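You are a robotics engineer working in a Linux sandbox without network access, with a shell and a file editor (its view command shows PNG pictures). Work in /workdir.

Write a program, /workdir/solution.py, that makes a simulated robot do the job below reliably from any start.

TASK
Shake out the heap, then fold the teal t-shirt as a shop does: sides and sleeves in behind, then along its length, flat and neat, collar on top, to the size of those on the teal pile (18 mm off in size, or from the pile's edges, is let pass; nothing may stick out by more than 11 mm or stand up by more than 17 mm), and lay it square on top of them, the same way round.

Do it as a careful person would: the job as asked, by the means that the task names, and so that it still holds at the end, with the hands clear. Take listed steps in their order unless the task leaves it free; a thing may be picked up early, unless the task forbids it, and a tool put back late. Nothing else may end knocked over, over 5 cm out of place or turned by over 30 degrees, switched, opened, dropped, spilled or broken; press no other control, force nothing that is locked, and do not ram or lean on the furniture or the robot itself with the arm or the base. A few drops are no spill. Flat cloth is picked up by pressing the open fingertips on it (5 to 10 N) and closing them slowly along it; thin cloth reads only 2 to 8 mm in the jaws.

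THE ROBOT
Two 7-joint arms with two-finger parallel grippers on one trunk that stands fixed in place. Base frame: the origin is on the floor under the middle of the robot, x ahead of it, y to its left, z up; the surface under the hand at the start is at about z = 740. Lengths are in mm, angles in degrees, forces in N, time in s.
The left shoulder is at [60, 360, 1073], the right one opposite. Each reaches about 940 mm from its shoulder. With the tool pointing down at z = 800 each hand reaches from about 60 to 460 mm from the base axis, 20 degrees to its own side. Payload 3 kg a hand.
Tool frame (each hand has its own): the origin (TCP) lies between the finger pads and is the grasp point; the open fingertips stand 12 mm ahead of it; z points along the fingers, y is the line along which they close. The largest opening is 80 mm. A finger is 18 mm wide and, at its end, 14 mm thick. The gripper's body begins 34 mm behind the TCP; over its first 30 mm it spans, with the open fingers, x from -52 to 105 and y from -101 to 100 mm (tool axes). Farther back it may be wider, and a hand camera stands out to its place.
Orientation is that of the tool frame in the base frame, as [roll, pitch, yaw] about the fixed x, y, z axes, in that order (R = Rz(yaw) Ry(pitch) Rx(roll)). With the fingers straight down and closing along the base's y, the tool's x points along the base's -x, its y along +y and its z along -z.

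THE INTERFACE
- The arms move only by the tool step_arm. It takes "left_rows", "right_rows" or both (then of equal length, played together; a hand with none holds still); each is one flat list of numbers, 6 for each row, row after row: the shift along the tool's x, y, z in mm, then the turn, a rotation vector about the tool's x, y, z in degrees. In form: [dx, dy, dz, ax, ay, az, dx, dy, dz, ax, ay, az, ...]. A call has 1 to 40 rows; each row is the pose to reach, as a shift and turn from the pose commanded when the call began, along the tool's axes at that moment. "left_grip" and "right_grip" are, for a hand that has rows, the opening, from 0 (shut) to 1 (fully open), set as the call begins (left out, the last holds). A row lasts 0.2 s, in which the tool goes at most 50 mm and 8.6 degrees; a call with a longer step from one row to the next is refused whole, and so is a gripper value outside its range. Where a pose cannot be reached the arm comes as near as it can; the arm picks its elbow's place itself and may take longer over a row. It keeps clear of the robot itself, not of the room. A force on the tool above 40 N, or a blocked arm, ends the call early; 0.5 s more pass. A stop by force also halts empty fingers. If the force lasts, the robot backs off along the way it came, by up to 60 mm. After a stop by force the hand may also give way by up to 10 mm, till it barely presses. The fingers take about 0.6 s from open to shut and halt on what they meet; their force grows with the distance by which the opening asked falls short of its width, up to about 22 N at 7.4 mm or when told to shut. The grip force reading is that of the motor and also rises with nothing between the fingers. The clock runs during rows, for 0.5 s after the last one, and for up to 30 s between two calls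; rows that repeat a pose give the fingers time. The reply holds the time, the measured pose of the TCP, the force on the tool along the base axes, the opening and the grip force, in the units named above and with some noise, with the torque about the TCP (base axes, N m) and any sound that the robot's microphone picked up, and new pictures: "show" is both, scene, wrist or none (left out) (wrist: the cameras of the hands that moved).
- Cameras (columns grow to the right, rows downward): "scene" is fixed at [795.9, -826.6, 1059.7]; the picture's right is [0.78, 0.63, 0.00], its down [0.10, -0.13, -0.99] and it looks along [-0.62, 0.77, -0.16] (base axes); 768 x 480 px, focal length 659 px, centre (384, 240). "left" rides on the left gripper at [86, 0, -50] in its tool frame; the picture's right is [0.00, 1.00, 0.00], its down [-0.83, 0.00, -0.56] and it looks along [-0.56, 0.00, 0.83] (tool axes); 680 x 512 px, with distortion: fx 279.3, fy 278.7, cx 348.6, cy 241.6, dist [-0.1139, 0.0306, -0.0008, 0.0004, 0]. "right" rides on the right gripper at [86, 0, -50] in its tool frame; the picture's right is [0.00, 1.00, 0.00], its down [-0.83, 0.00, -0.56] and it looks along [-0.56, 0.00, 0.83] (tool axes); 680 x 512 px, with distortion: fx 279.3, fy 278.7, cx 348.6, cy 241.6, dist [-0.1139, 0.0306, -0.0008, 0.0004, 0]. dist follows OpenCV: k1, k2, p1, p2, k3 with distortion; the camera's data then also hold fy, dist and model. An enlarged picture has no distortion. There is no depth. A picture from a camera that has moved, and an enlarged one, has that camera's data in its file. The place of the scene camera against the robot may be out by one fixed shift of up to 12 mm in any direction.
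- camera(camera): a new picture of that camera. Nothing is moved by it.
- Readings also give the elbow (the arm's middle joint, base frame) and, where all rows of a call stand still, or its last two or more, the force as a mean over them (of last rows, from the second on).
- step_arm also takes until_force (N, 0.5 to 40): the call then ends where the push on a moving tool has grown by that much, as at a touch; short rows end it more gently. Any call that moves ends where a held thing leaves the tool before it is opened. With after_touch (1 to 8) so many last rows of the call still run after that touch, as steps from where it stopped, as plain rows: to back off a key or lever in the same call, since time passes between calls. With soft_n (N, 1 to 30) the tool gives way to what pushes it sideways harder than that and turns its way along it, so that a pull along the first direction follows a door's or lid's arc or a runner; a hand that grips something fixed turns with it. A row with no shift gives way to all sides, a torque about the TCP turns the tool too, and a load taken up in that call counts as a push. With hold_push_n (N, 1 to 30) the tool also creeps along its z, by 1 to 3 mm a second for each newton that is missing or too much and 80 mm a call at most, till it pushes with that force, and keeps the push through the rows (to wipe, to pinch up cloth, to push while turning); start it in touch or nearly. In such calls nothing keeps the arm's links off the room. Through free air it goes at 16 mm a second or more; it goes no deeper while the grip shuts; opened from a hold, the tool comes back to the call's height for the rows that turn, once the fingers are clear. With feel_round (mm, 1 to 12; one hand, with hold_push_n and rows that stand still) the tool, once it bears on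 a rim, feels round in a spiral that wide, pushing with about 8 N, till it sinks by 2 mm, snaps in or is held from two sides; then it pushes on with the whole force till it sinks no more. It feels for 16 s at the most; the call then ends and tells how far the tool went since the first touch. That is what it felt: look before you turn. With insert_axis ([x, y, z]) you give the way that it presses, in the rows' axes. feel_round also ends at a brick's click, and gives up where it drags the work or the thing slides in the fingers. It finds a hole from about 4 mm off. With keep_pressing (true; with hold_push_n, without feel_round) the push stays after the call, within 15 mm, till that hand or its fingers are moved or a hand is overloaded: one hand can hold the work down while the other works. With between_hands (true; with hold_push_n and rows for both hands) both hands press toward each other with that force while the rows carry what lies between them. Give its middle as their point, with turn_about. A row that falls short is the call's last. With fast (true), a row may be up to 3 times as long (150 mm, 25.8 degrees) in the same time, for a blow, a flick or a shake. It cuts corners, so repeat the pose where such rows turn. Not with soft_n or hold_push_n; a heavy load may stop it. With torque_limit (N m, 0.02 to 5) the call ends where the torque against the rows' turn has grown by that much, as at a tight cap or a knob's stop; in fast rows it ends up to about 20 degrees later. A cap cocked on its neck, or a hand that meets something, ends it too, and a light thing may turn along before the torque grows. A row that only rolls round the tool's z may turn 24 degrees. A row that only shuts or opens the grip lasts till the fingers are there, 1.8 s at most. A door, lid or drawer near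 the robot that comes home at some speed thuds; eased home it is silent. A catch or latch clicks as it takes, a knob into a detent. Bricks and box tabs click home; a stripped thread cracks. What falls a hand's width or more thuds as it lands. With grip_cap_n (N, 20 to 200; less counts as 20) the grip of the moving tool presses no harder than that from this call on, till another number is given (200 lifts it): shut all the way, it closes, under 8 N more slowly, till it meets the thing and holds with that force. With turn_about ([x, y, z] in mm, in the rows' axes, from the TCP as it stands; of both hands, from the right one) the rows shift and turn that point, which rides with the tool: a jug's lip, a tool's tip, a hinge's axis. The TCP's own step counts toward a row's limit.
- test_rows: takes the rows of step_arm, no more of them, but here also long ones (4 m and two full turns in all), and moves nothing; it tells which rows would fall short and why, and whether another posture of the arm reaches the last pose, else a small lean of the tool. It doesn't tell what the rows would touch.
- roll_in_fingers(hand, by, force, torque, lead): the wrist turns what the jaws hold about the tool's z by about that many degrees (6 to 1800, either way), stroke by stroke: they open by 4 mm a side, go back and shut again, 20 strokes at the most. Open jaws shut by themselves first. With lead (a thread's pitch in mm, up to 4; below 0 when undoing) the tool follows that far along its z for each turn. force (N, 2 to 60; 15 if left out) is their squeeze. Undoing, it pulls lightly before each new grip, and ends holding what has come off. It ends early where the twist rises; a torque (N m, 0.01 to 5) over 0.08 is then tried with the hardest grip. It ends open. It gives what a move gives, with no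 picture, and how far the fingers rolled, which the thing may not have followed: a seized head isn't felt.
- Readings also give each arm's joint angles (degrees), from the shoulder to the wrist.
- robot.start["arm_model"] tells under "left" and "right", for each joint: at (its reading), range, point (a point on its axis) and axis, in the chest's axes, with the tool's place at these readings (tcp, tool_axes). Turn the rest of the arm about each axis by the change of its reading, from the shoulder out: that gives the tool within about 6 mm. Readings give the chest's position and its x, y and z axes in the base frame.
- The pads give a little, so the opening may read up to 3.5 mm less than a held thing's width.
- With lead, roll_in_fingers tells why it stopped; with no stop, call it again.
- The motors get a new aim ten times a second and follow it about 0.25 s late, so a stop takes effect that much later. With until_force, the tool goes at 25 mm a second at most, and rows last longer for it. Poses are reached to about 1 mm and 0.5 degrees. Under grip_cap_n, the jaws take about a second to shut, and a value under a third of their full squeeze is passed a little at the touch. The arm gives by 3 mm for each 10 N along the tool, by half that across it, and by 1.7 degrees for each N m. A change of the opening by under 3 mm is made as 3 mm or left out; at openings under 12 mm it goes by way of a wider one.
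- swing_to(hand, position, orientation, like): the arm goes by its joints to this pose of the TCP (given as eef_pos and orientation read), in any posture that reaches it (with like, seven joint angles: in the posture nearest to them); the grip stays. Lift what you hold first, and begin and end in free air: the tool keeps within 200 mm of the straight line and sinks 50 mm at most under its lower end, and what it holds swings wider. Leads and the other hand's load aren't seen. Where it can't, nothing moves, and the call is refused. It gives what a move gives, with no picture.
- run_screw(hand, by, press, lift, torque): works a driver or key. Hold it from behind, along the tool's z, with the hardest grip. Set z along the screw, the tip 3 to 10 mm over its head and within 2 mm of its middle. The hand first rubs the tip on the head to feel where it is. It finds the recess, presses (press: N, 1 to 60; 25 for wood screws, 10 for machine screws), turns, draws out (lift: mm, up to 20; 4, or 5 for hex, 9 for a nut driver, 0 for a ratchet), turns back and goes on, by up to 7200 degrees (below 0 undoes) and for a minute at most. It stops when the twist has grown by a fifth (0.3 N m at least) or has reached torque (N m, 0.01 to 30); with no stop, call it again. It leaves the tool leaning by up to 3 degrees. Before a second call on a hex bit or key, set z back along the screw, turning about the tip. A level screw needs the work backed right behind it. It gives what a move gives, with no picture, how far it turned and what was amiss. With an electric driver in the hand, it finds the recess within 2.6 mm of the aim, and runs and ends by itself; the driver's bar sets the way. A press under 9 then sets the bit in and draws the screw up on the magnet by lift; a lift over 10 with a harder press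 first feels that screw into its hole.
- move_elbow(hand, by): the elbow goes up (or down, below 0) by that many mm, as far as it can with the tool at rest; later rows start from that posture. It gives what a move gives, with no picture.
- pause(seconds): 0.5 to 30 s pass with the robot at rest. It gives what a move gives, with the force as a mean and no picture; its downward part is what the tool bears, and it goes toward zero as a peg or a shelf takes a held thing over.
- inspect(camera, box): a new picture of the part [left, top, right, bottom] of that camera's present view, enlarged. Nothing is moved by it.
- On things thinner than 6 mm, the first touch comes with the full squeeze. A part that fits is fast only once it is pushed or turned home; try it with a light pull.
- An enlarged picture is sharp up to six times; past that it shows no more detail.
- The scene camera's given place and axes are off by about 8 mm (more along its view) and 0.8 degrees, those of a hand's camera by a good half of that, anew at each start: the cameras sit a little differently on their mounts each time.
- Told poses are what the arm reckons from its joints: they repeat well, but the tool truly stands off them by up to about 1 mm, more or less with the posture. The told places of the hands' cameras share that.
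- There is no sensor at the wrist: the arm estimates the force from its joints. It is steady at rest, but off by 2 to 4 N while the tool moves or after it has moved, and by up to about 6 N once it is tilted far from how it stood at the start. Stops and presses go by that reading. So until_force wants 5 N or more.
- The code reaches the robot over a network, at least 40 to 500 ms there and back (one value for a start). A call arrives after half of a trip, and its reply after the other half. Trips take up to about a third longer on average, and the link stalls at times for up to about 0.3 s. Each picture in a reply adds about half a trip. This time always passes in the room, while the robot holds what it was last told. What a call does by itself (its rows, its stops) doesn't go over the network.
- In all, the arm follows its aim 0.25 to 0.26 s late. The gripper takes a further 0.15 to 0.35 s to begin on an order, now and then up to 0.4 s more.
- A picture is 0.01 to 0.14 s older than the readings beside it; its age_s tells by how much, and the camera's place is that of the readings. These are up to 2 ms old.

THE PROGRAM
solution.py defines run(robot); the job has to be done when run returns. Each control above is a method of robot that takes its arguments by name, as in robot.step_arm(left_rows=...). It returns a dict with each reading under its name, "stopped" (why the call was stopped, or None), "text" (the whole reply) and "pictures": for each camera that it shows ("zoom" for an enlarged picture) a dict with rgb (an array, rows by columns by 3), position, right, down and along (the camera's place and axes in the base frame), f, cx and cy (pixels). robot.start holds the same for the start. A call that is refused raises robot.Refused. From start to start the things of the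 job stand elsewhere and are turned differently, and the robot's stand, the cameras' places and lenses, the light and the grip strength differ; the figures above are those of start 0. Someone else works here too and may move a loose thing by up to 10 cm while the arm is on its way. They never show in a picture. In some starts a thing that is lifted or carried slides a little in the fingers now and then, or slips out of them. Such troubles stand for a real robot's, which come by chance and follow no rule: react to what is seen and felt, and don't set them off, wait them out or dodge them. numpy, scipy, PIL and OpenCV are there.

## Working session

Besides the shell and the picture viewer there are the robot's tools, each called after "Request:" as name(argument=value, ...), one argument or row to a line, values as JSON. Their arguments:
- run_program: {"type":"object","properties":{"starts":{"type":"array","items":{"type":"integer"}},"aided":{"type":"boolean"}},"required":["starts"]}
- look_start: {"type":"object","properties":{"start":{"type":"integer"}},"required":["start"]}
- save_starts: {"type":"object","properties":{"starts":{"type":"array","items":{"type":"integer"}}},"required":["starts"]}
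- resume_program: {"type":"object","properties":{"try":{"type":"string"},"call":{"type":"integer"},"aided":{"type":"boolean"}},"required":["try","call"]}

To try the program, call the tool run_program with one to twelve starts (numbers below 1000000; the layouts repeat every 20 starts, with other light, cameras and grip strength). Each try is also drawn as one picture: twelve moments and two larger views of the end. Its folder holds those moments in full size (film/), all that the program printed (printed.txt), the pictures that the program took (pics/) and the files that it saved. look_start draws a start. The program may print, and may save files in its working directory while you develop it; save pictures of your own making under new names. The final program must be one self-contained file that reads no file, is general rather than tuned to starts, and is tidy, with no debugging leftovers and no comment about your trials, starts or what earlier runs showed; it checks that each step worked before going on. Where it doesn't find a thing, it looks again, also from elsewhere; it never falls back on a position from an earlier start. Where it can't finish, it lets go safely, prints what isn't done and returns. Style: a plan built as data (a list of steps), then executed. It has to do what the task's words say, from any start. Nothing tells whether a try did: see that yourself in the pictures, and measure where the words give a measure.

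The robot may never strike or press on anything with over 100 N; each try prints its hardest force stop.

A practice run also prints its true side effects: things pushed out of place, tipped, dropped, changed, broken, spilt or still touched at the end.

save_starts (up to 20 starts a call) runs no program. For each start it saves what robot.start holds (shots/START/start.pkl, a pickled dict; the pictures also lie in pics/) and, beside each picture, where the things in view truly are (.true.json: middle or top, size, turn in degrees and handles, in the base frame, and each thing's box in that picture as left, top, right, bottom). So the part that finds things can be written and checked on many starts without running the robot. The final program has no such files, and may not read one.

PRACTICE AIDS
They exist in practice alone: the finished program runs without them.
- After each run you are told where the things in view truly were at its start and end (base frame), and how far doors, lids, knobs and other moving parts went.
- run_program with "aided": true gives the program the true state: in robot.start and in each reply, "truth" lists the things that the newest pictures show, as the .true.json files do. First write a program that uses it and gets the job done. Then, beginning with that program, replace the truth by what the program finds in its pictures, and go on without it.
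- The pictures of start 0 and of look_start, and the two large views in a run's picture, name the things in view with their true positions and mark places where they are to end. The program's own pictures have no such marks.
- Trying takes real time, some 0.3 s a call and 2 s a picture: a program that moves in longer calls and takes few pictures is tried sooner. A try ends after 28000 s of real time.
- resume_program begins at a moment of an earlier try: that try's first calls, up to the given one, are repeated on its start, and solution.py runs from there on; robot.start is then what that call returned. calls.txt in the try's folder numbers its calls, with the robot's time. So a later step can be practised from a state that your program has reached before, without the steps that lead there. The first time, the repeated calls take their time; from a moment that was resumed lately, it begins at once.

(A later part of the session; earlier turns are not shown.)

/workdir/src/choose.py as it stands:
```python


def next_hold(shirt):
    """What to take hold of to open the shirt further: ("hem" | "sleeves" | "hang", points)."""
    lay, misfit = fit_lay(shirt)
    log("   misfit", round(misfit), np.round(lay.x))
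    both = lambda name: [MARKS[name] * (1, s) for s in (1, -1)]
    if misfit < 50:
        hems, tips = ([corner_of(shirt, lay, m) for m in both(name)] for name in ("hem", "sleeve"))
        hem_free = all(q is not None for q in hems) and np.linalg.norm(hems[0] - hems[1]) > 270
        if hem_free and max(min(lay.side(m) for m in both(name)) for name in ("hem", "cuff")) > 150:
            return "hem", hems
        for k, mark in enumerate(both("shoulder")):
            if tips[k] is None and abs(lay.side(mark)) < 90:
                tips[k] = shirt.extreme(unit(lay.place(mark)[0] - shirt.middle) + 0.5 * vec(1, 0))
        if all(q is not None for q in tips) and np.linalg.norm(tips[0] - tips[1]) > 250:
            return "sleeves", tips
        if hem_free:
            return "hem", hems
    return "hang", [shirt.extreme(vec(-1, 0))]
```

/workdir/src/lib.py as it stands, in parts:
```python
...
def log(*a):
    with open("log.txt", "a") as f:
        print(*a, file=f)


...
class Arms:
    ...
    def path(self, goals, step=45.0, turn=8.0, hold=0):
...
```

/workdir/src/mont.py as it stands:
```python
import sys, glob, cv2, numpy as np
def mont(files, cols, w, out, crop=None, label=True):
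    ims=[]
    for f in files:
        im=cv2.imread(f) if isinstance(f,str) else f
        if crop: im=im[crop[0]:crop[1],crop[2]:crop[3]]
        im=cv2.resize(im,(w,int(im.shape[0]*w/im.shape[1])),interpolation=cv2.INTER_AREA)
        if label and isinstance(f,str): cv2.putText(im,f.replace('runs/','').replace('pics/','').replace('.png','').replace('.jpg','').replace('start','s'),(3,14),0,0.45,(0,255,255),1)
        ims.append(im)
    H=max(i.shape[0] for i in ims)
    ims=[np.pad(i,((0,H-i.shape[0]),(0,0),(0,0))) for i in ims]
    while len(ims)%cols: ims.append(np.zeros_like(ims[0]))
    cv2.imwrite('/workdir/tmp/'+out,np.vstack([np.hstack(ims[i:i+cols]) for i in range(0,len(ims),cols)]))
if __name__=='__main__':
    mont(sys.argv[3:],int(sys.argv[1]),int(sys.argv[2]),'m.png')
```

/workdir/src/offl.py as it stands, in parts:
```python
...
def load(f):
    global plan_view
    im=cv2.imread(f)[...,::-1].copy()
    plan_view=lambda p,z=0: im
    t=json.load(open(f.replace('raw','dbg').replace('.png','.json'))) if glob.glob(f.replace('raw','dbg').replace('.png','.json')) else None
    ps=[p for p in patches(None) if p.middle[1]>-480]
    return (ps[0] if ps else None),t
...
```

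View /workdir/tmp/m.png

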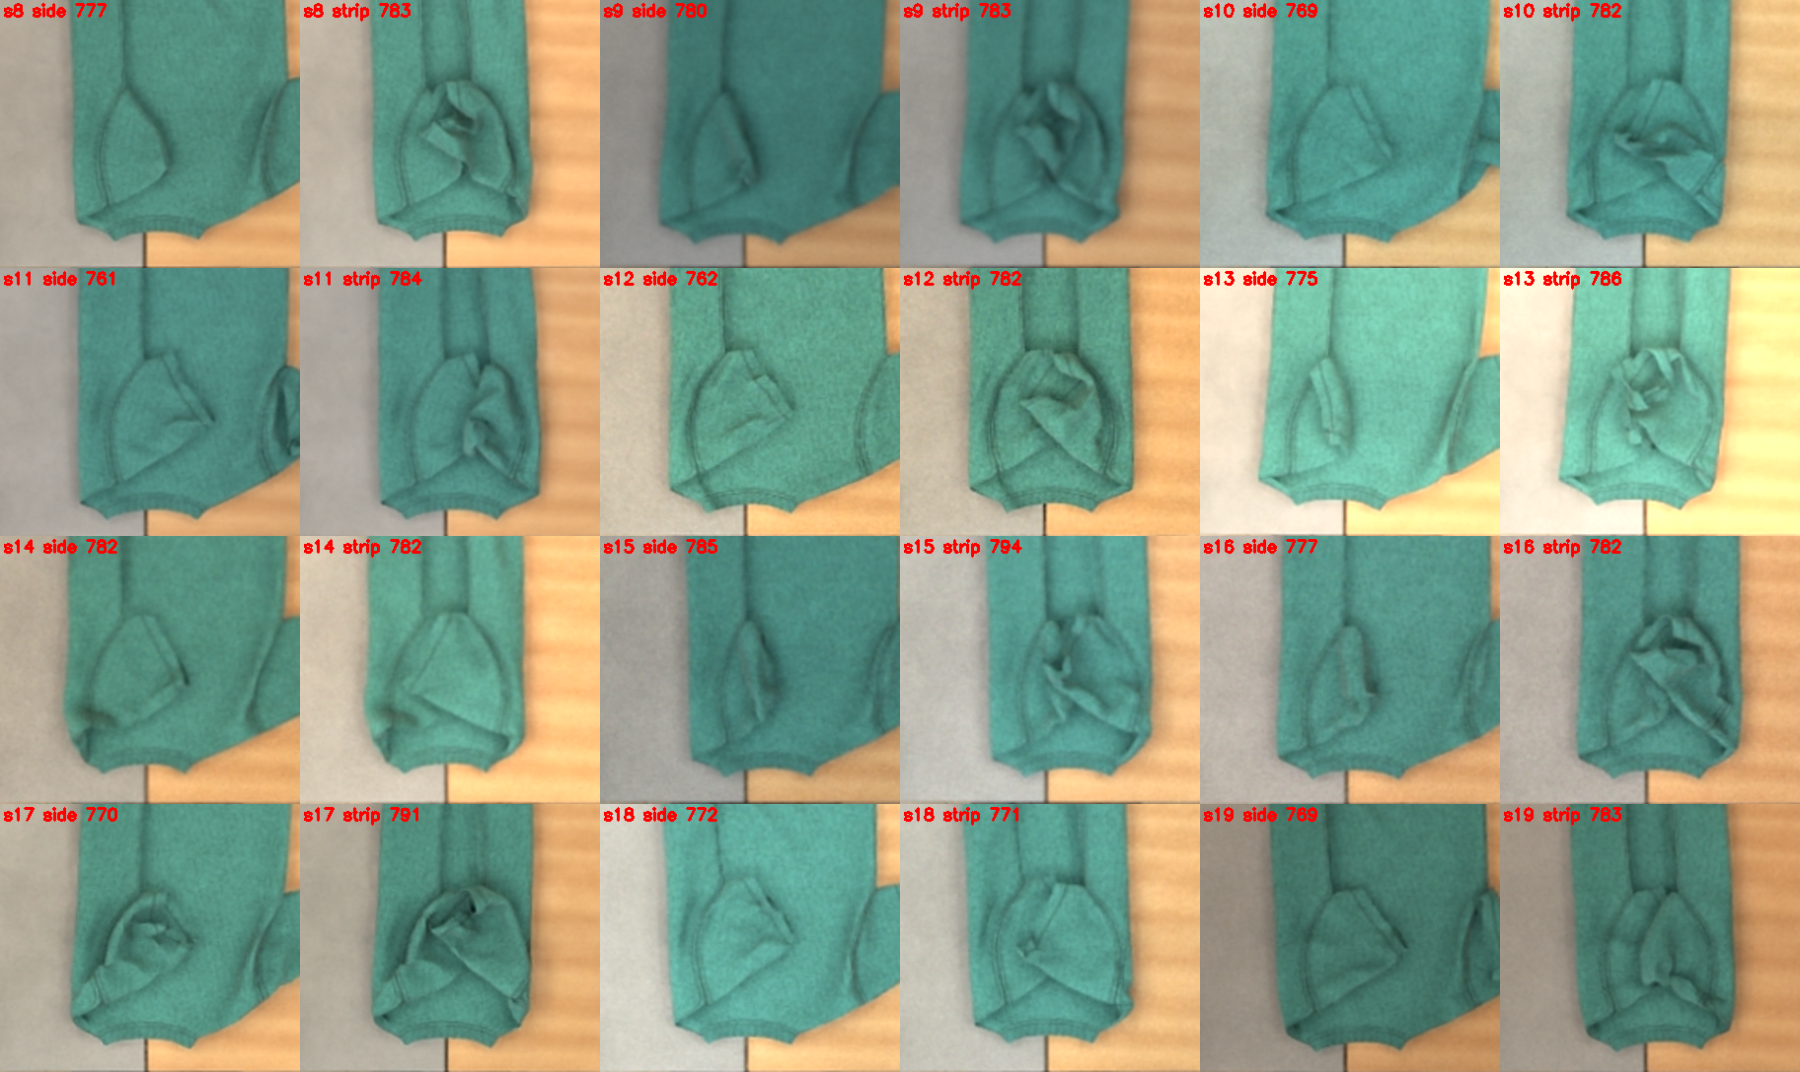

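```bash
cd /workdir && python3 - <<'E'
import sys,glob,re,json; sys.path.insert(0,'/workdir/src')
import cv2, numpy as np
from mont import mont
ims=[]
for s in range(8,20):
    f=sorted(glob.glob(f'runs/015_start{s}/raw*_hem.png'))[-1]; im=cv2.imread(f)[200:345,190:490]
    im=cv2.resize(np.clip(im*1.5,0,255).astype('u1'),None,fx=2,fy=2,interpolation=cv2.INTER_CUBIC)
    t=json.load(open(f.replace('raw','dbg').replace('.png','.json')))
    for q in t['own_corners'][2:]:
        c=(int(((700-q[1])/2-190)*2),int(((950-q[0])/2-200)*2)); cv2.drawMarker(im,c,(0,0,255),0,8); cv2.putText(im,f'{q[2]:.0f}',(c[0]-10,c[1]+22),0,0.45,(0,0,255))
    cv2.putText(im,f's{s} {t["top_z"]:.0f}',(3,16),0,0.55,(0,0,255),2); ims.append(im)
mont(ims,3,600,'m.png')
E
grep -A1 "^#[0-9]* pat " runs/015_start{8,11,12,16}/log.txt | grep " r p=" | cut -c1-120
```

```text
runs/015_start8/log.txt-   r p=[372.9, -311.7, 804.4] err=6.6/0.2 F=[1.6, 0.6, 2.1] w=43.9 q=[9, 4, 0, 170, 1, 7, 4]
runs/015_start8/log.txt-   r p=[364.6, -195.8, 803.1] err=7.9/0.2 F=[-1.9, -1.7, 2.9] w=43.9 q=[17, 7, 9, 165, -6, 9, 28
runs/015_start8/log.txt-   r p=[455.5, -305.4, 806.7] err=4.3/0.3 F=[-2.0, 0.6, 2.7] w=44.0 q=[8, 11, 0, 156, -1, 13, 4]
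runs/015_start8/log.txt-   r p=[447.2, -190.3, 804.8] err=6.3/0.2 F=[-0.7, -0.8, 3.3] w=43.9 q=[17, 14, 6, 151, -5, 15, 
runs/015_start11/log.txt-   r p=[380.7, -310.3, 803.8] err=7.2/0.2 F=[0.3, -0.3, 1.8] w=43.9 q=[7, 4, 1, 168, -1, 7, 6]
runs/015_start11/log.txt-   r p=[373.0, -194.6, 803.7] err=7.3/0.2 F=[0.3, -1.2, 3.0] w=43.9 q=[15, 7, 10, 163, -8, 10, 
runs/015_start11/log.txt-   r p=[522.9, -300.6, 802.7] err=8.3/0.3 F=[-1.6, -1.0, 2.1] w=43.9 q=[6, 18, 1, 143, -2, 19, 
runs/015_start11/log.txt-   r p=[514.6, -184.1, 802.1] err=8.9/0.2 F=[-0.7, 0.1, 2.7] w=43.9 q=[15, 21, 5, 139, -5, 20, 
runs/015_start12/log.txt-   r p=[369.0, -311.0, 811.3] err=0.6/0.2 F=[-1.3, -2.1, 1.7] w=43.5 q=[-2, 1, 10, 171, -2, 8, 
runs/015_start12/log.txt-   r p=[362.3, -195.7, 803.9] err=7.1/0.1 F=[-1.1, 0.3, 4.7] w=43.5 q=[6, 7, 19, 165, -13, 9, 3
runs/015_start12/log.txt-   r p=[451.9, -305.7, 813.0] err=2.1/0.2 F=[-0.4, -0.1, 0.6] w=43.5 q=[-3, 9, 9, 156, -7, 14, 
runs/015_start12/log.txt-   r p=[444.9, -189.8, 804.6] err=6.4/0.2 F=[-0.6, -1.0, 3.4] w=43.5 q=[7, 14, 14, 151, -12, 16
runs/015_start16/log.txt-   r p=[359.8, -310.2, 805.7] err=5.3/0.2 F=[0.0, -0.1, 2.5] w=44.0 q=[21, 2, -10, 172, 3, 6, 4
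runs/015_start16/log.txt-   r p=[352.9, -194.3, 804.1] err=6.9/0.2 F=[1.4, 0.1, 2.3] w=44.0 q=[30, 6, 0, 166, 1, 8, 25]
runs/015_start16/log.txt-   r p=[442.2, -305.4, 807.1] err=3.9/0.3 F=[0.4, 0.4, 1.8] w=44.0 q=[19, 10, -9, 158, 6, 12, 1
runs/015_start16/log.txt-   r p=[436.4, -189.7, 804.0] err=7.1/0.2 F=[-1.8, 1.2, 3.3] w=44.0 q=[26, 13, -2, 153, 2, 14, 
```

View /workdir/tmp/m.png

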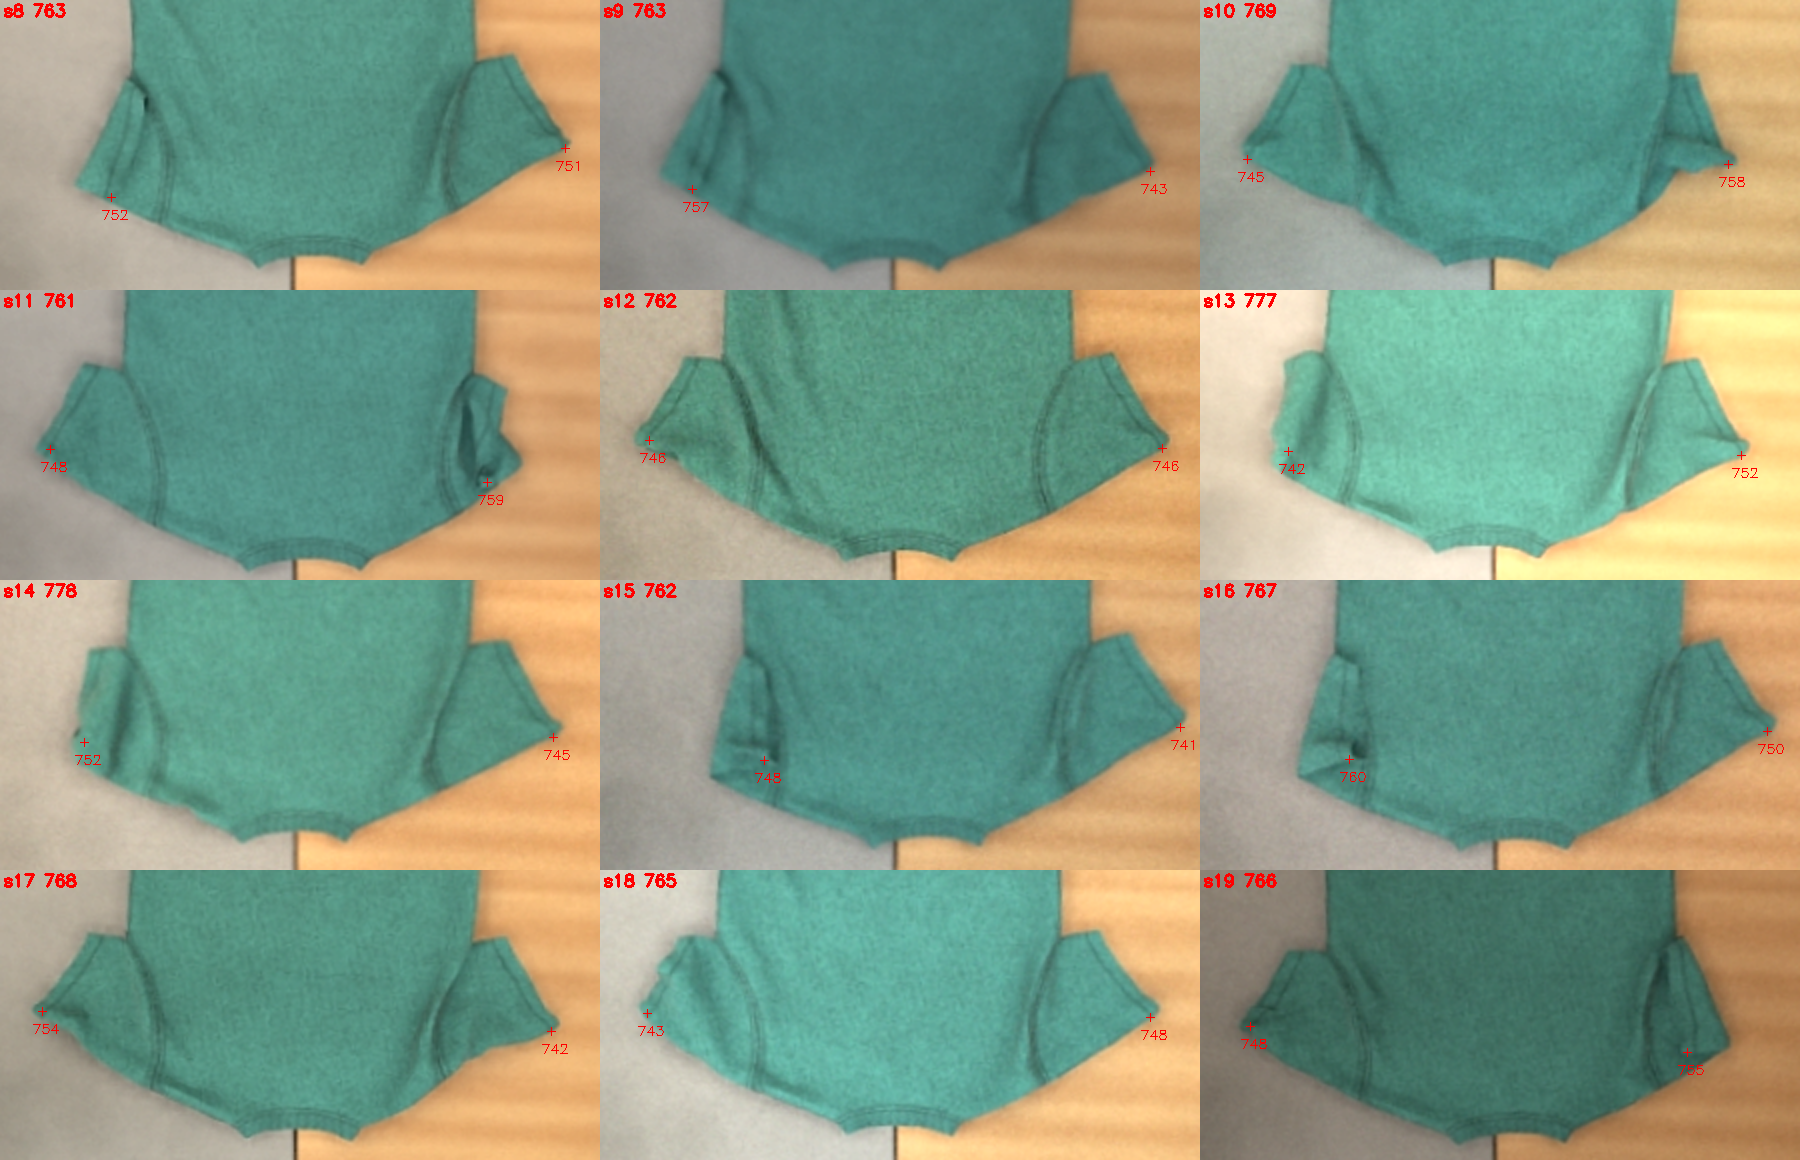

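```bash
cd /workdir && cat > src/splay.py <<'E'
import sys,glob,json,re,numpy as np
run=sys.argv[1]
for s in sys.argv[2:]:
    L=open(f'runs/{run}_start{s}/log.txt').read(); out=[]
    for n in ('strip','packet','laid','done'):
        f=sorted(glob.glob(f'runs/{run}_start{s}/dbg*_{n}.json'))
        if f:
            t=json.load(open(f[-1])); c=np.array(t['own_corners']); out.append(f"{n} D={np.linalg.norm(c[0,:2]-c[1,:2]):.0f} top={t['top_z']:.0f}")
    w=re.findall(r'#\d+ shut .*\n   . .*?w=(\S+) .*\n   . .*?w=(\S+) ',L.split('STRIP')[-1])
    print(s,re.search(r"'half': (\(.*?\))",L)[1] if "'half'" in L else '',' | '.join(out),w)
E
python3 src/splay.py 015 $(seq 8 19); python3 src/splay.py 014 1 3 5 7 2 4; diff src/e9.py src/e10.py | head -60; grep -n "def draw_sleeves" -A22 src/e[5-9].py | head -40; f=""; for s in 8 11 12 16; do f="$f $(ls runs/015_start$s/pics/*scene.png | tail -1)"; done; python3 src/mont.py 2 768 $f
```

```text
8 (89, 103) strip D=20 top=783 | packet D=66 top=777 | laid D=95 top=822 | done D=94 top=814 [('2.4', '3.2'), ('6.8', '5.7')]
9 (97, 104) strip D=47 top=783 | packet D=61 top=784 [('1.9', '2.6'), ('6.3', '5.9')]
10 (93, 103) strip D=25 top=782 | packet D=50 top=778 | laid D=137 top=819 | done D=138 top=816 [('2.0', '2.0'), ('4.7', '5.5')]
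11 (89, 103) strip D=24 top=784 | packet D=36 top=780 | laid D=135 top=823 | done D=133 top=819 [('2.0', '3.0'), ('6.5', '6.0')]
12 (97, 104) strip D=41 top=782 | packet D=48 top=778 | laid D=112 top=816 | done D=112 top=813 [('2.1', '2.4'), ('6.6', '5.1')]
13 (93, 103) strip D=41 top=786 | packet D=81 top=778 [('2.6', '1.9'), ('4.8', '5.1')]
14 (89, 103) strip D=15 top=782 | packet D=68 top=775 [('2.0', '2.7'), ('2.1', '6.4')]
15 (97, 104) strip D=44 top=794 | packet D=86 top=785 | laid D=158 top=818 | done D=159 top=815 [('1.9', '1.9'), ('4.4', '6.3')]
16 (93, 103) strip D=39 top=782 | packet D=46 top=779 | laid D=140 top=819 | done D=141 top=813 [('2.2', '2.5'), ('5.8', '6.0')]
17 (89, 103) strip D=14 top=791 | packet D=30 top=782 [('0.0', '2.6'), ('4.0', '2.6'), ('6.6', '6.8')]
18 (97, 104) strip D=54 top=771 | packet D=73 top=783 [('1.8', '2.4'), ('4.8', '4.8')]
19 (93, 103) strip D=26 top=783 | packet D=50 top=778 | laid D=128 top=816 | done D=130 top=815 [('2.6', '3.0'), ('6.7', '6.7')]
1  strip D=81 top=785 | packet D=95 top=774 | laid D=138 top=816 | done D=140 top=816 [('2.4', '3.1'), ('5.2', '7.0')]
3  strip D=79 top=779 | packet D=99 top=777 | laid D=179 top=819 | done D=182 top=814 [('1.8', '3.1'), ('5.6', '6.2')]
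5  strip D=91 top=783 | packet D=113 top=790 | laid D=163 top=817 [('2.9', '4.1'), ('7.9', '7.2')]
7   [('4.8', '4.1'), ('1.9', '1.9'), ('1.9', '1.9')]
2  strip D=84 top=786 | packet D=83 top=784 | laid D=90 top=813 [('2.0', '2.7'), ('6.5', '7.8')]
4  strip D=82 top=794 | packet D=85 top=798 | laid D=87 top=815 | done D=86 top=815 [('0.0', '2.9'), ('0.0', '2.6'), ('2.4', '3.8'), ('7.9', '8.6')]
99c99
<     def pinch(self, grasps, opening=48.0, follow=None, top=TABLE):
---
>     def pinch(self, grasps, opening=48.0, follow=None, top=TABLE, above=100):
102c102
<         A.move({h: [(at(q, top + 100), R), (at(q, top + 24), R)] for h, (q, R) in grasps.items()}, grip={h: opening / 80 for h in grasps}, tag="hover")
---
>         A.move({h: [(at(q, top + above), R), (at(q, top + 24), R)] for h, (q, R) in grasps.items()}, grip={h: opening / 80 for h in grasps}, tag="hover")
114c114
<     def pinch_edges(self, edges, near, depth, slant=0.0, top=TABLE):
---
>     def pinch_edges(self, edges, near, depth, slant=0.0, top=TABLE, above=100):
117c117
<         for deep, margin in ((depth, 7.0), (depth + 10, 0.0)):
---
>         for deep, margin in ((depth, 7.0), (depth + 10, 0.0), (depth + 25, -10.0)):
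120c120
<             if self.pinch(grasps, opening, {h: -out * opening / 2 for h, (q, out) in edges.items()}, top):
---
>             if self.pinch(grasps, opening, {h: -out * opening / 2 for h, (q, out) in edges.items()}, top, above):
126a127
>         A = self.arms
128,133c129,138
<         grasps = {}
<         for h, tip in tips.items():
<             out = shirt.outward(tip)
<             grasps[h] = (tip - inset * out, down(closing(left_of(out), -60 * SIDE[h] - turn / 2 if len(tips) == 2 else 0)))
<         if not self.pinch(grasps):
<             raise Trouble("the cloth did not come into the jaws")
---
>         for deep in (inset, inset + 25):
>             grasps = {}
>             for h, tip in tips.items():
>                 out = shirt.outward(tip)
>                 grasps[h] = (tip - deep * out, down(closing(left_of(out), -60 * SIDE[h] - turn / 2 if len(tips) == 2 else 0)))
>             if self.pinch(grasps):
>                 return
>             log("MISSED tip")
>             self.let_go(list(tips), 48)
>         raise Trouble("the cloth did not come into the jaws")
164c169
<     def take_tail(self, h):
---
>     def take_tail(self, h, shake):
168,169c173,176
<         A.move({h: [(A.cmd[h][0] + (0, 0, 120), None), ((430, -s * 50, 1330), down(0)), ((450, -s * 100, 1260), down(0)), ((480, s * 380, 790), down(0))],
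<                 o: [aside] * 3 + [((480, -s * 150, 1300), down(0, -17))]}, grip={o: 1}, hold=1, tag="drag")
---
>         A.move({h: [(A.cmd[h][0] + (0, 0, 120), None), ((430, -s * 50, 1350), down(0))], o: aside}, grip={o: 1}, tag="hang")
>         if shake:
>             self.shake([h])
>         A.move({h: [((450, -s * 100, 1260), down(0)), ((480, s * 380, 790), down(0))], o: [aside, ((480, -s * 150, 1300), down(0, -17))]}, hold=1, tag="drag")
176c183
<     def spread(self, span, hang, end, shake=True, edge=False, release=(48, 0), pitch=0):
---
>     def spread(self, span, hang, end, shake=True, edge=False, release=(48, 0), drop=0):
200c207
<         way += [(end - 50, TABLE + 60, pitch), (end, TABLE + 22, pitch)]
---
>         way += [(end - 50, TABLE + 60 + drop / 2), (end, TABLE + 22 + drop)]
src/e9.py:228:    def draw_sleeves(self, shirt, body):
src/e9.py-229-        A = self.arms
src/e9.py-230-        self.pinch_edges({h: (self.cuff(shirt, body, h), body.out[h]) for h in HANDS}, ALONG, 20)
src/e9.py-231-        A.move({h: (A.cmd[h][0] + (0, 0, 14), None) for h in HANDS}, tag="ease up")
src/e9.py-232-        pull = {h: at(body.out[h] * max(272 - body.reach[h], 10), 0) for h in HANDS}
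src/e9.py-233-        A.move({h: (A.cmd[h][0] + pull[h], None) for h in HANDS}, step=5, until_force=5, tag="draw")
src/e9.py-234-        A.move({h: (A.cmd[h][0] - at(4 * body.out[h], 6), None) for h in HANDS}, tag="ease")
src/e9.py-235-        self.let_go(HANDS, 30, {h: 25 * body.out[h] for h in HANDS})
src/e9.py-236-
src/e9.py-237-    def cuff(self, shirt, body, h):
src/e9.py-238-        return shirt.edge(body.cuffs[h] - 14 * body.up - 50 * body.out[h], body.out[h])
src/e9.py-239-
src/e9.py-240-    # ------------------------------------------------------------ steps
src/e9.py-241-    def shake_out(self):
src/e9.py-242-        A = self.arms
src/e9.py-243-        A.move({"right": ((480, -300, 1150), down(0, -25))}, hold=1, tag="heap look")
src/e9.py-244-        heap = self.shirt_in(A.picture("right"), 790)
src/e9.py-245-        dump("heap", heap, [heap.middle], A.truth)
src/e9.py-246-        A.move({"right": [(at(heap.middle, 950), down(0)), (at(heap.middle, 810), down(0))]}, tag="heap")
src/e9.py-247-        A.move({"right": (None, None)}, grip={"right": 0}, tag="shut")
src/e9.py-248-        A.move({"right": ((480, -250, 1180), down(0))}, tag="lift")
src/e9.py-249-        self.shake(["right"])
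src/e9.py-250-        try:
```

View /workdir/tmp/m.png

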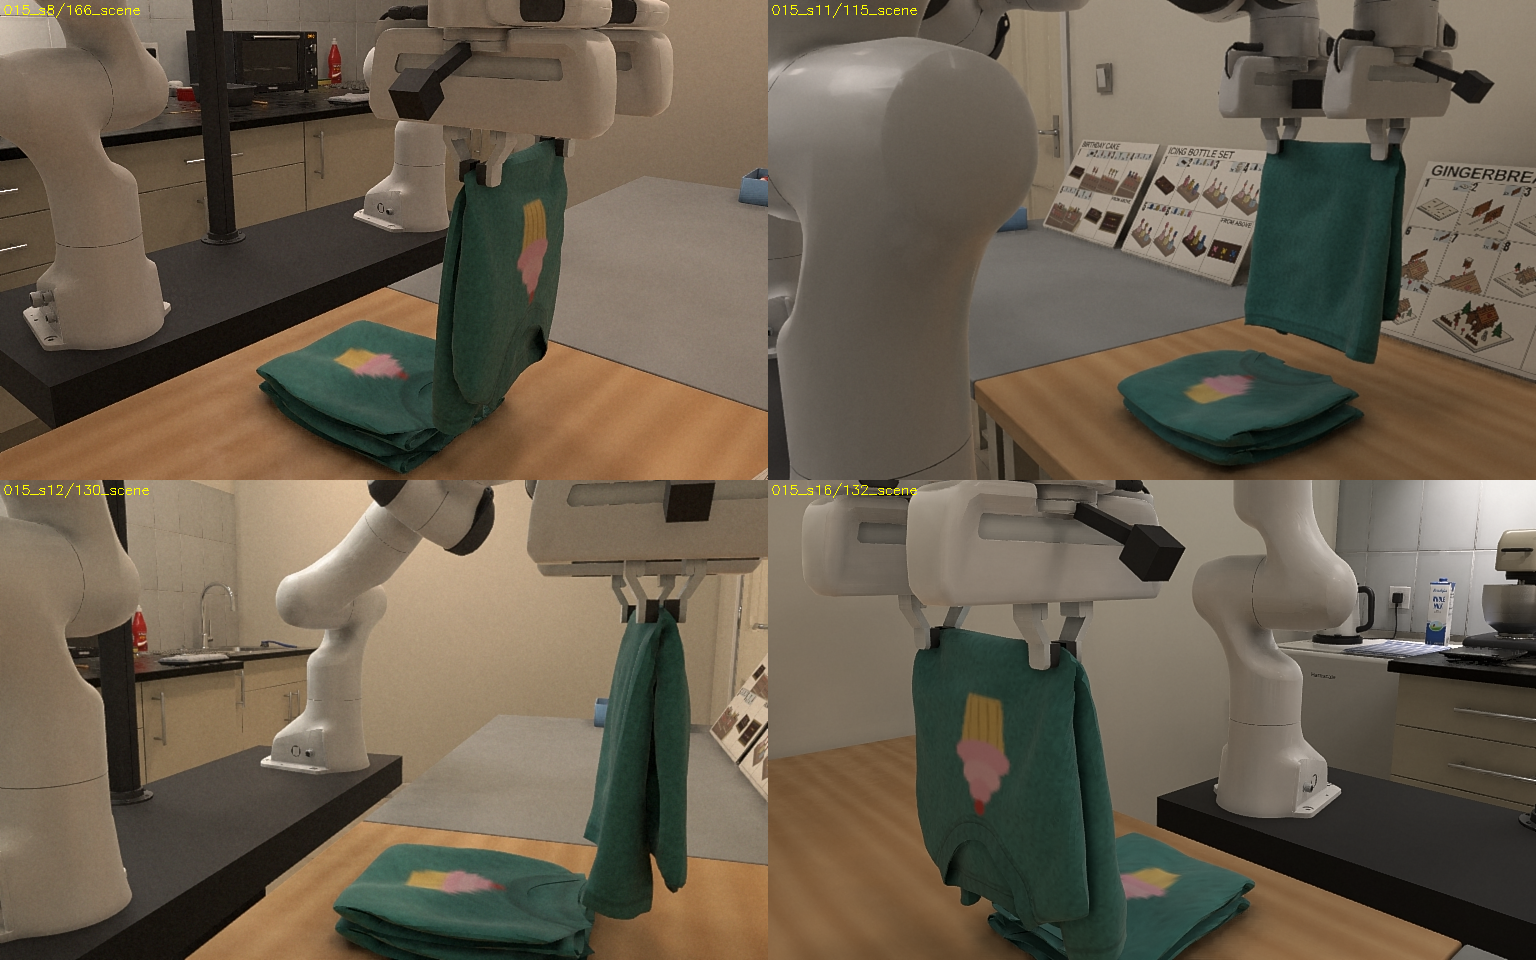

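```bash
cd /workdir; ls; cat build.sh; wc -l src/*.py; cat src/lib.py
```

```text
build.sh
pics
runs
shots
solution.py
src
start0
tmp
#!/bin/sh
cd /workdir && cat src/lib.py src/vis.py src/cal.py src/fit.py src/choose.py src/variant.py src/$1.py > solution.py
    72 src/cal.py
    20 src/choose.py
    18 src/e1.py
   489 src/e10.py
   462 src/e11.py
    31 src/e2.py
    86 src/e3.py
    14 src/e4.py
   357 src/e5.py
    24 src/e6.py
     9 src/e7.py
    85 src/e8.py
   489 src/e9.py
    22 src/final.py
   103 src/fit.py
    35 src/kin.py
   206 src/lib.py
   108 src/mock.py
    15 src/mont.py
    19 src/offl.py
    14 src/sides.py
    10 src/splay.py
    18 src/strip.py
    12 src/summ.py
    13 src/twist.py
     9 src/variant.py
    29 src/view.py
   189 src/vis.py
  2958 total
import time, json
import numpy as np
import cv2
from scipy import ndimage as ndi
from scipy.spatial.transform import Rotation as Rot

HANDS = ("left", "right")
SIDE = {"left": 1, "right": -1}
SHOULDER = {h: np.array([60.0, 360.0 * SIDE[h]]) for h in HANDS}
TABLE = 740.0
T0 = time.time()


def log(*a):
    with open("log.txt", "a") as f:
        print(*a, file=f)


def vec(*a):
    return np.array(a if len(a) > 1 else a[0], float)


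def unit(v):
    v = np.asarray(v, float)
    return v / np.linalg.norm(v)


def rot(axis, deg):
    return Rot.from_rotvec(np.radians(deg) * unit(axis)).as_matrix()


def wrap(a, centre=0.0, period=360.0):
    return (a - centre + period / 2) % period - period / 2 + centre


def heading(v):
    return float(np.degrees(np.arctan2(v[1], v[0])))


def other(h):
    return "left" if h == "right" else "right"


def at(xy, z):
    return vec(xy[0], xy[1], z)


DOWN = np.diag([-1.0, 1.0, -1.0])


def down(yaw=0.0, pitch=0.0, roll=0.0):
    return rot((0, 0, 1), yaw) @ rot((0, 1, 0), -pitch) @ rot((1, 0, 0), roll) @ DOWN


def lean(R, toward, deg):
    """Lean the fingertips toward a level direction."""
    return rot(np.cross((toward[0], toward[1], 0), (0, 0, 1)), deg) @ R if deg else R


def yaw_of(h, p, R):
    z = R[:, 2]
    ax = np.cross(z, (0, 0, -1))
    if np.linalg.norm(ax) > 1e-6:
        R = rot(ax, np.degrees(np.arccos(np.clip(-z[2], -1, 1)))) @ R
    return wrap(heading(-R[:, 0]), easy_yaw(h, p))


def easy_yaw(h, p):
    """The middle of the wrist's range with the hand at p."""
    return heading(vec(p)[:2] - SHOULDER[h]) - 45 * SIDE[h]


def in_reach(h, p):
    return 335 < np.linalg.norm(vec(p)[:2] - SHOULDER[h]) < 800


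class Trouble(Exception):
    """A step did not come out as it should.""" 


class Arms:
    def __init__(self, robot):
        self.robot = robot
        self.last = robot.start
        self.cmd = {h: self.pose(h) for h in HANDS}
        self.truth = self.boxes = None
        self.mounts = {h: np.zeros(6) for h in HANDS}
        self.n = 0

    def pose(self, h):
        return (vec(self.last[h + "_eef_pos"]),
                Rot.from_euler("xyz", self.last[h + "_orientation"], degrees=True).as_matrix())

    def note(self, r):
        self.n += 1
        for t in (r.get("truth") or []):
            if t.get("name") == "teal t-shirt":
                self.truth = t
        boxes = [(t["centre"], t["yaw"] + 90, t["tilt"]) for t in (r.get("truth") or []) if t.get("name", "").startswith("folded")]
        if boxes:
            self.boxes = boxes

    def picture(self, cam):
        r = self.robot.camera(camera=cam)
        self.note(r)
        return remount(r["pictures"][cam], self.mounts[cam])

    def rows(self, h, poses):
        p0, R0 = self.cmd[h]
        out = []
        for p, R in poses:
            out += list(R0.T @ (p - p0)) + list(Rot.from_matrix(R0.T @ R).as_rotvec(degrees=True))
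        return [round(float(x), 2) for x in out]

    def sync(self, h, aim, exact):
        p, R = self.pose(h)
        w = Rot.from_matrix(aim[1].T @ R).as_rotvec()
        force = vec(self.last[h + "_force"])
        p = p - 0.2 * force * (np.linalg.norm(force) > 4)
        if np.linalg.norm(w) > np.radians(2):
            self.cmd[h] = (p, R)
        else:
            gain = 0.6 if exact and np.linalg.norm(p - aim[0]) < 5 else 1.0
            self.cmd[h] = (aim[0] + gain * (p - aim[0]), aim[1] @ Rot.from_rotvec(0.25 * w).as_matrix())

    def play(self, paths, grip=None, tag="", may_stop=False, tries=3, **kw):
        n = len(next(iter(paths.values())))
        size = int(np.ceil(n / np.ceil(n / 40)))
        for i in range(0, n, size):
            part = {h: p[i:i + size] for h, p in paths.items()}
            args = {h + "_rows": self.rows(h, p) for h, p in part.items()}
            for h, g in (grip or {}).items():
                args[h + "_grip"] = g
            r = self.last = self.robot.step_arm(**args, **kw)
            self.note(r)
            s = f"#{self.n} {tag} t={r['time']:.1f} wall={time.time() - T0:.0f} stop={r['stopped']}"
            for h in paths:
                aim = part[h][-1]
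                self.sync(h, aim, not r["stopped"] and "hold_push_n" not in kw)
                p, R = self.pose(h)
                s += (f"\n   {h[0]} p={r[h + '_eef_pos']} err={np.linalg.norm(p - aim[0]):.1f}/{np.degrees(Rot.from_matrix(R.T @ aim[1]).magnitude()):.1f} F={r[h + '_force']} w={r[h + '_gripper_width']} q={[round(x) for x in r[h + '_joint angles']]}")
            extra = [l for l in r["text"].split("\n") if not l.startswith(("time", "left", "right", "chest", "stopped", "stops"))]
            log(s, *extra)
            if self.truth:
                log("   T", [[round(x) for x in c] for c in self.truth["own_corners"] + [self.truth["neck"]]], self.truth["lies_open"], self.truth["top_z"])
            if r["stopped"]:
                if may_stop or "until_force" in kw:
                    break
                raise Trouble(r["stopped"])
            off = np.max([[np.linalg.norm(p - self.pose(h)[0]) for p, _ in part[h]] for h in paths], axis=0)
            if off[-1] > 15 and "hold_push_n" not in kw:
                if not tries:
                    raise Trouble("a hand did not get there")
                k = min(i + int(off.argmin()) + 1, n - 1)
                return self.play(self.path({h: p[k:] for h, p in paths.items()}), grip, tag + " SHORT", may_stop, tries - 1, **kw)
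        return self.last

    def path(self, goals, step=45.0, turn=8.0, hold=0):
        goals = {h: g if isinstance(g, list) else [g] for h, g in goals.items()}
        cur = {h: self.cmd[h] for h in goals}
        paths = {h: [] for h in goals}
        for k in range(max(len(g) for g in goals.values())):
            seg = {}
            n = 1
            for h, g in goals.items():
                p, R = g[min(k, len(g) - 1)]
                p = cur[h][0] if p is None else vec(p)
                R = cur[h][1] if R is None else R
                y0, y1 = yaw_of(h, *cur[h]), yaw_of(h, p, R)
                t0 = Rot.from_matrix(cur[h][1] @ down(y0).T).as_rotvec()
                t1 = Rot.from_matrix(R @ down(y1).T).as_rotvec()
                angle = np.hypot(y1 - y0, np.degrees(np.linalg.norm(t1 - t0)))
                if abs(y1 - y0) > 1:
                    angle *= 1.0 + 0.25 * min(1.0, max(np.linalg.norm(t0), np.linalg.norm(t1)))
                n = max(n, int(np.ceil(np.linalg.norm(p - cur[h][0]) / step)), int(np.ceil(angle / turn)))
                seg[h] = (p, R, y0, y1, t0, t1)
            for h, (p, R, y0, y1, t0, t1) in seg.items():
                p0 = cur[h][0]
                for s in np.arange(1, n + 1) / n:
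                    paths[h].append((p0 + (p - p0) * s, Rot.from_rotvec(t0 + (t1 - t0) * s).as_matrix() @ down(y0 + (y1 - y0) * s)))
                cur[h] = (p, R)
        for h in paths:
            paths[h] += [paths[h][-1]] * hold
        return paths

    def move(self, goals, step=45.0, turn=8.0, hold=0, **kw):
        return self.play(self.path(goals, step, turn, hold), **kw)

    def untwist(self):
        """Bring an arm whose elbow has strayed to the side back upright."""
        for h in HANDS:
            if abs(self.last[h + "_joint angles"][2]) > 40:
                p, R = self.pose(h)
                swivel = -SIDE[h] * heading(p[:2] - SHOULDER[h])
                try:
                    self.last = self.robot.swing_to(hand=h, position=self.last[h + "_eef_pos"], orientation=self.last[h + "_orientation"],
                                                    like=[swivel, 0, 0, 110, 0, 70, swivel + SIDE[h] * yaw_of(h, p, R)])
                except self.robot.Refused:
                    log("untwist refused")
                    continue
                self.n += 1
                self.cmd[h] = self.pose(h)
                log("untwist", h, self.last[h + "_joint angles"])

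    def width(self, h):
        return self.last[h + "_gripper_width"]
```

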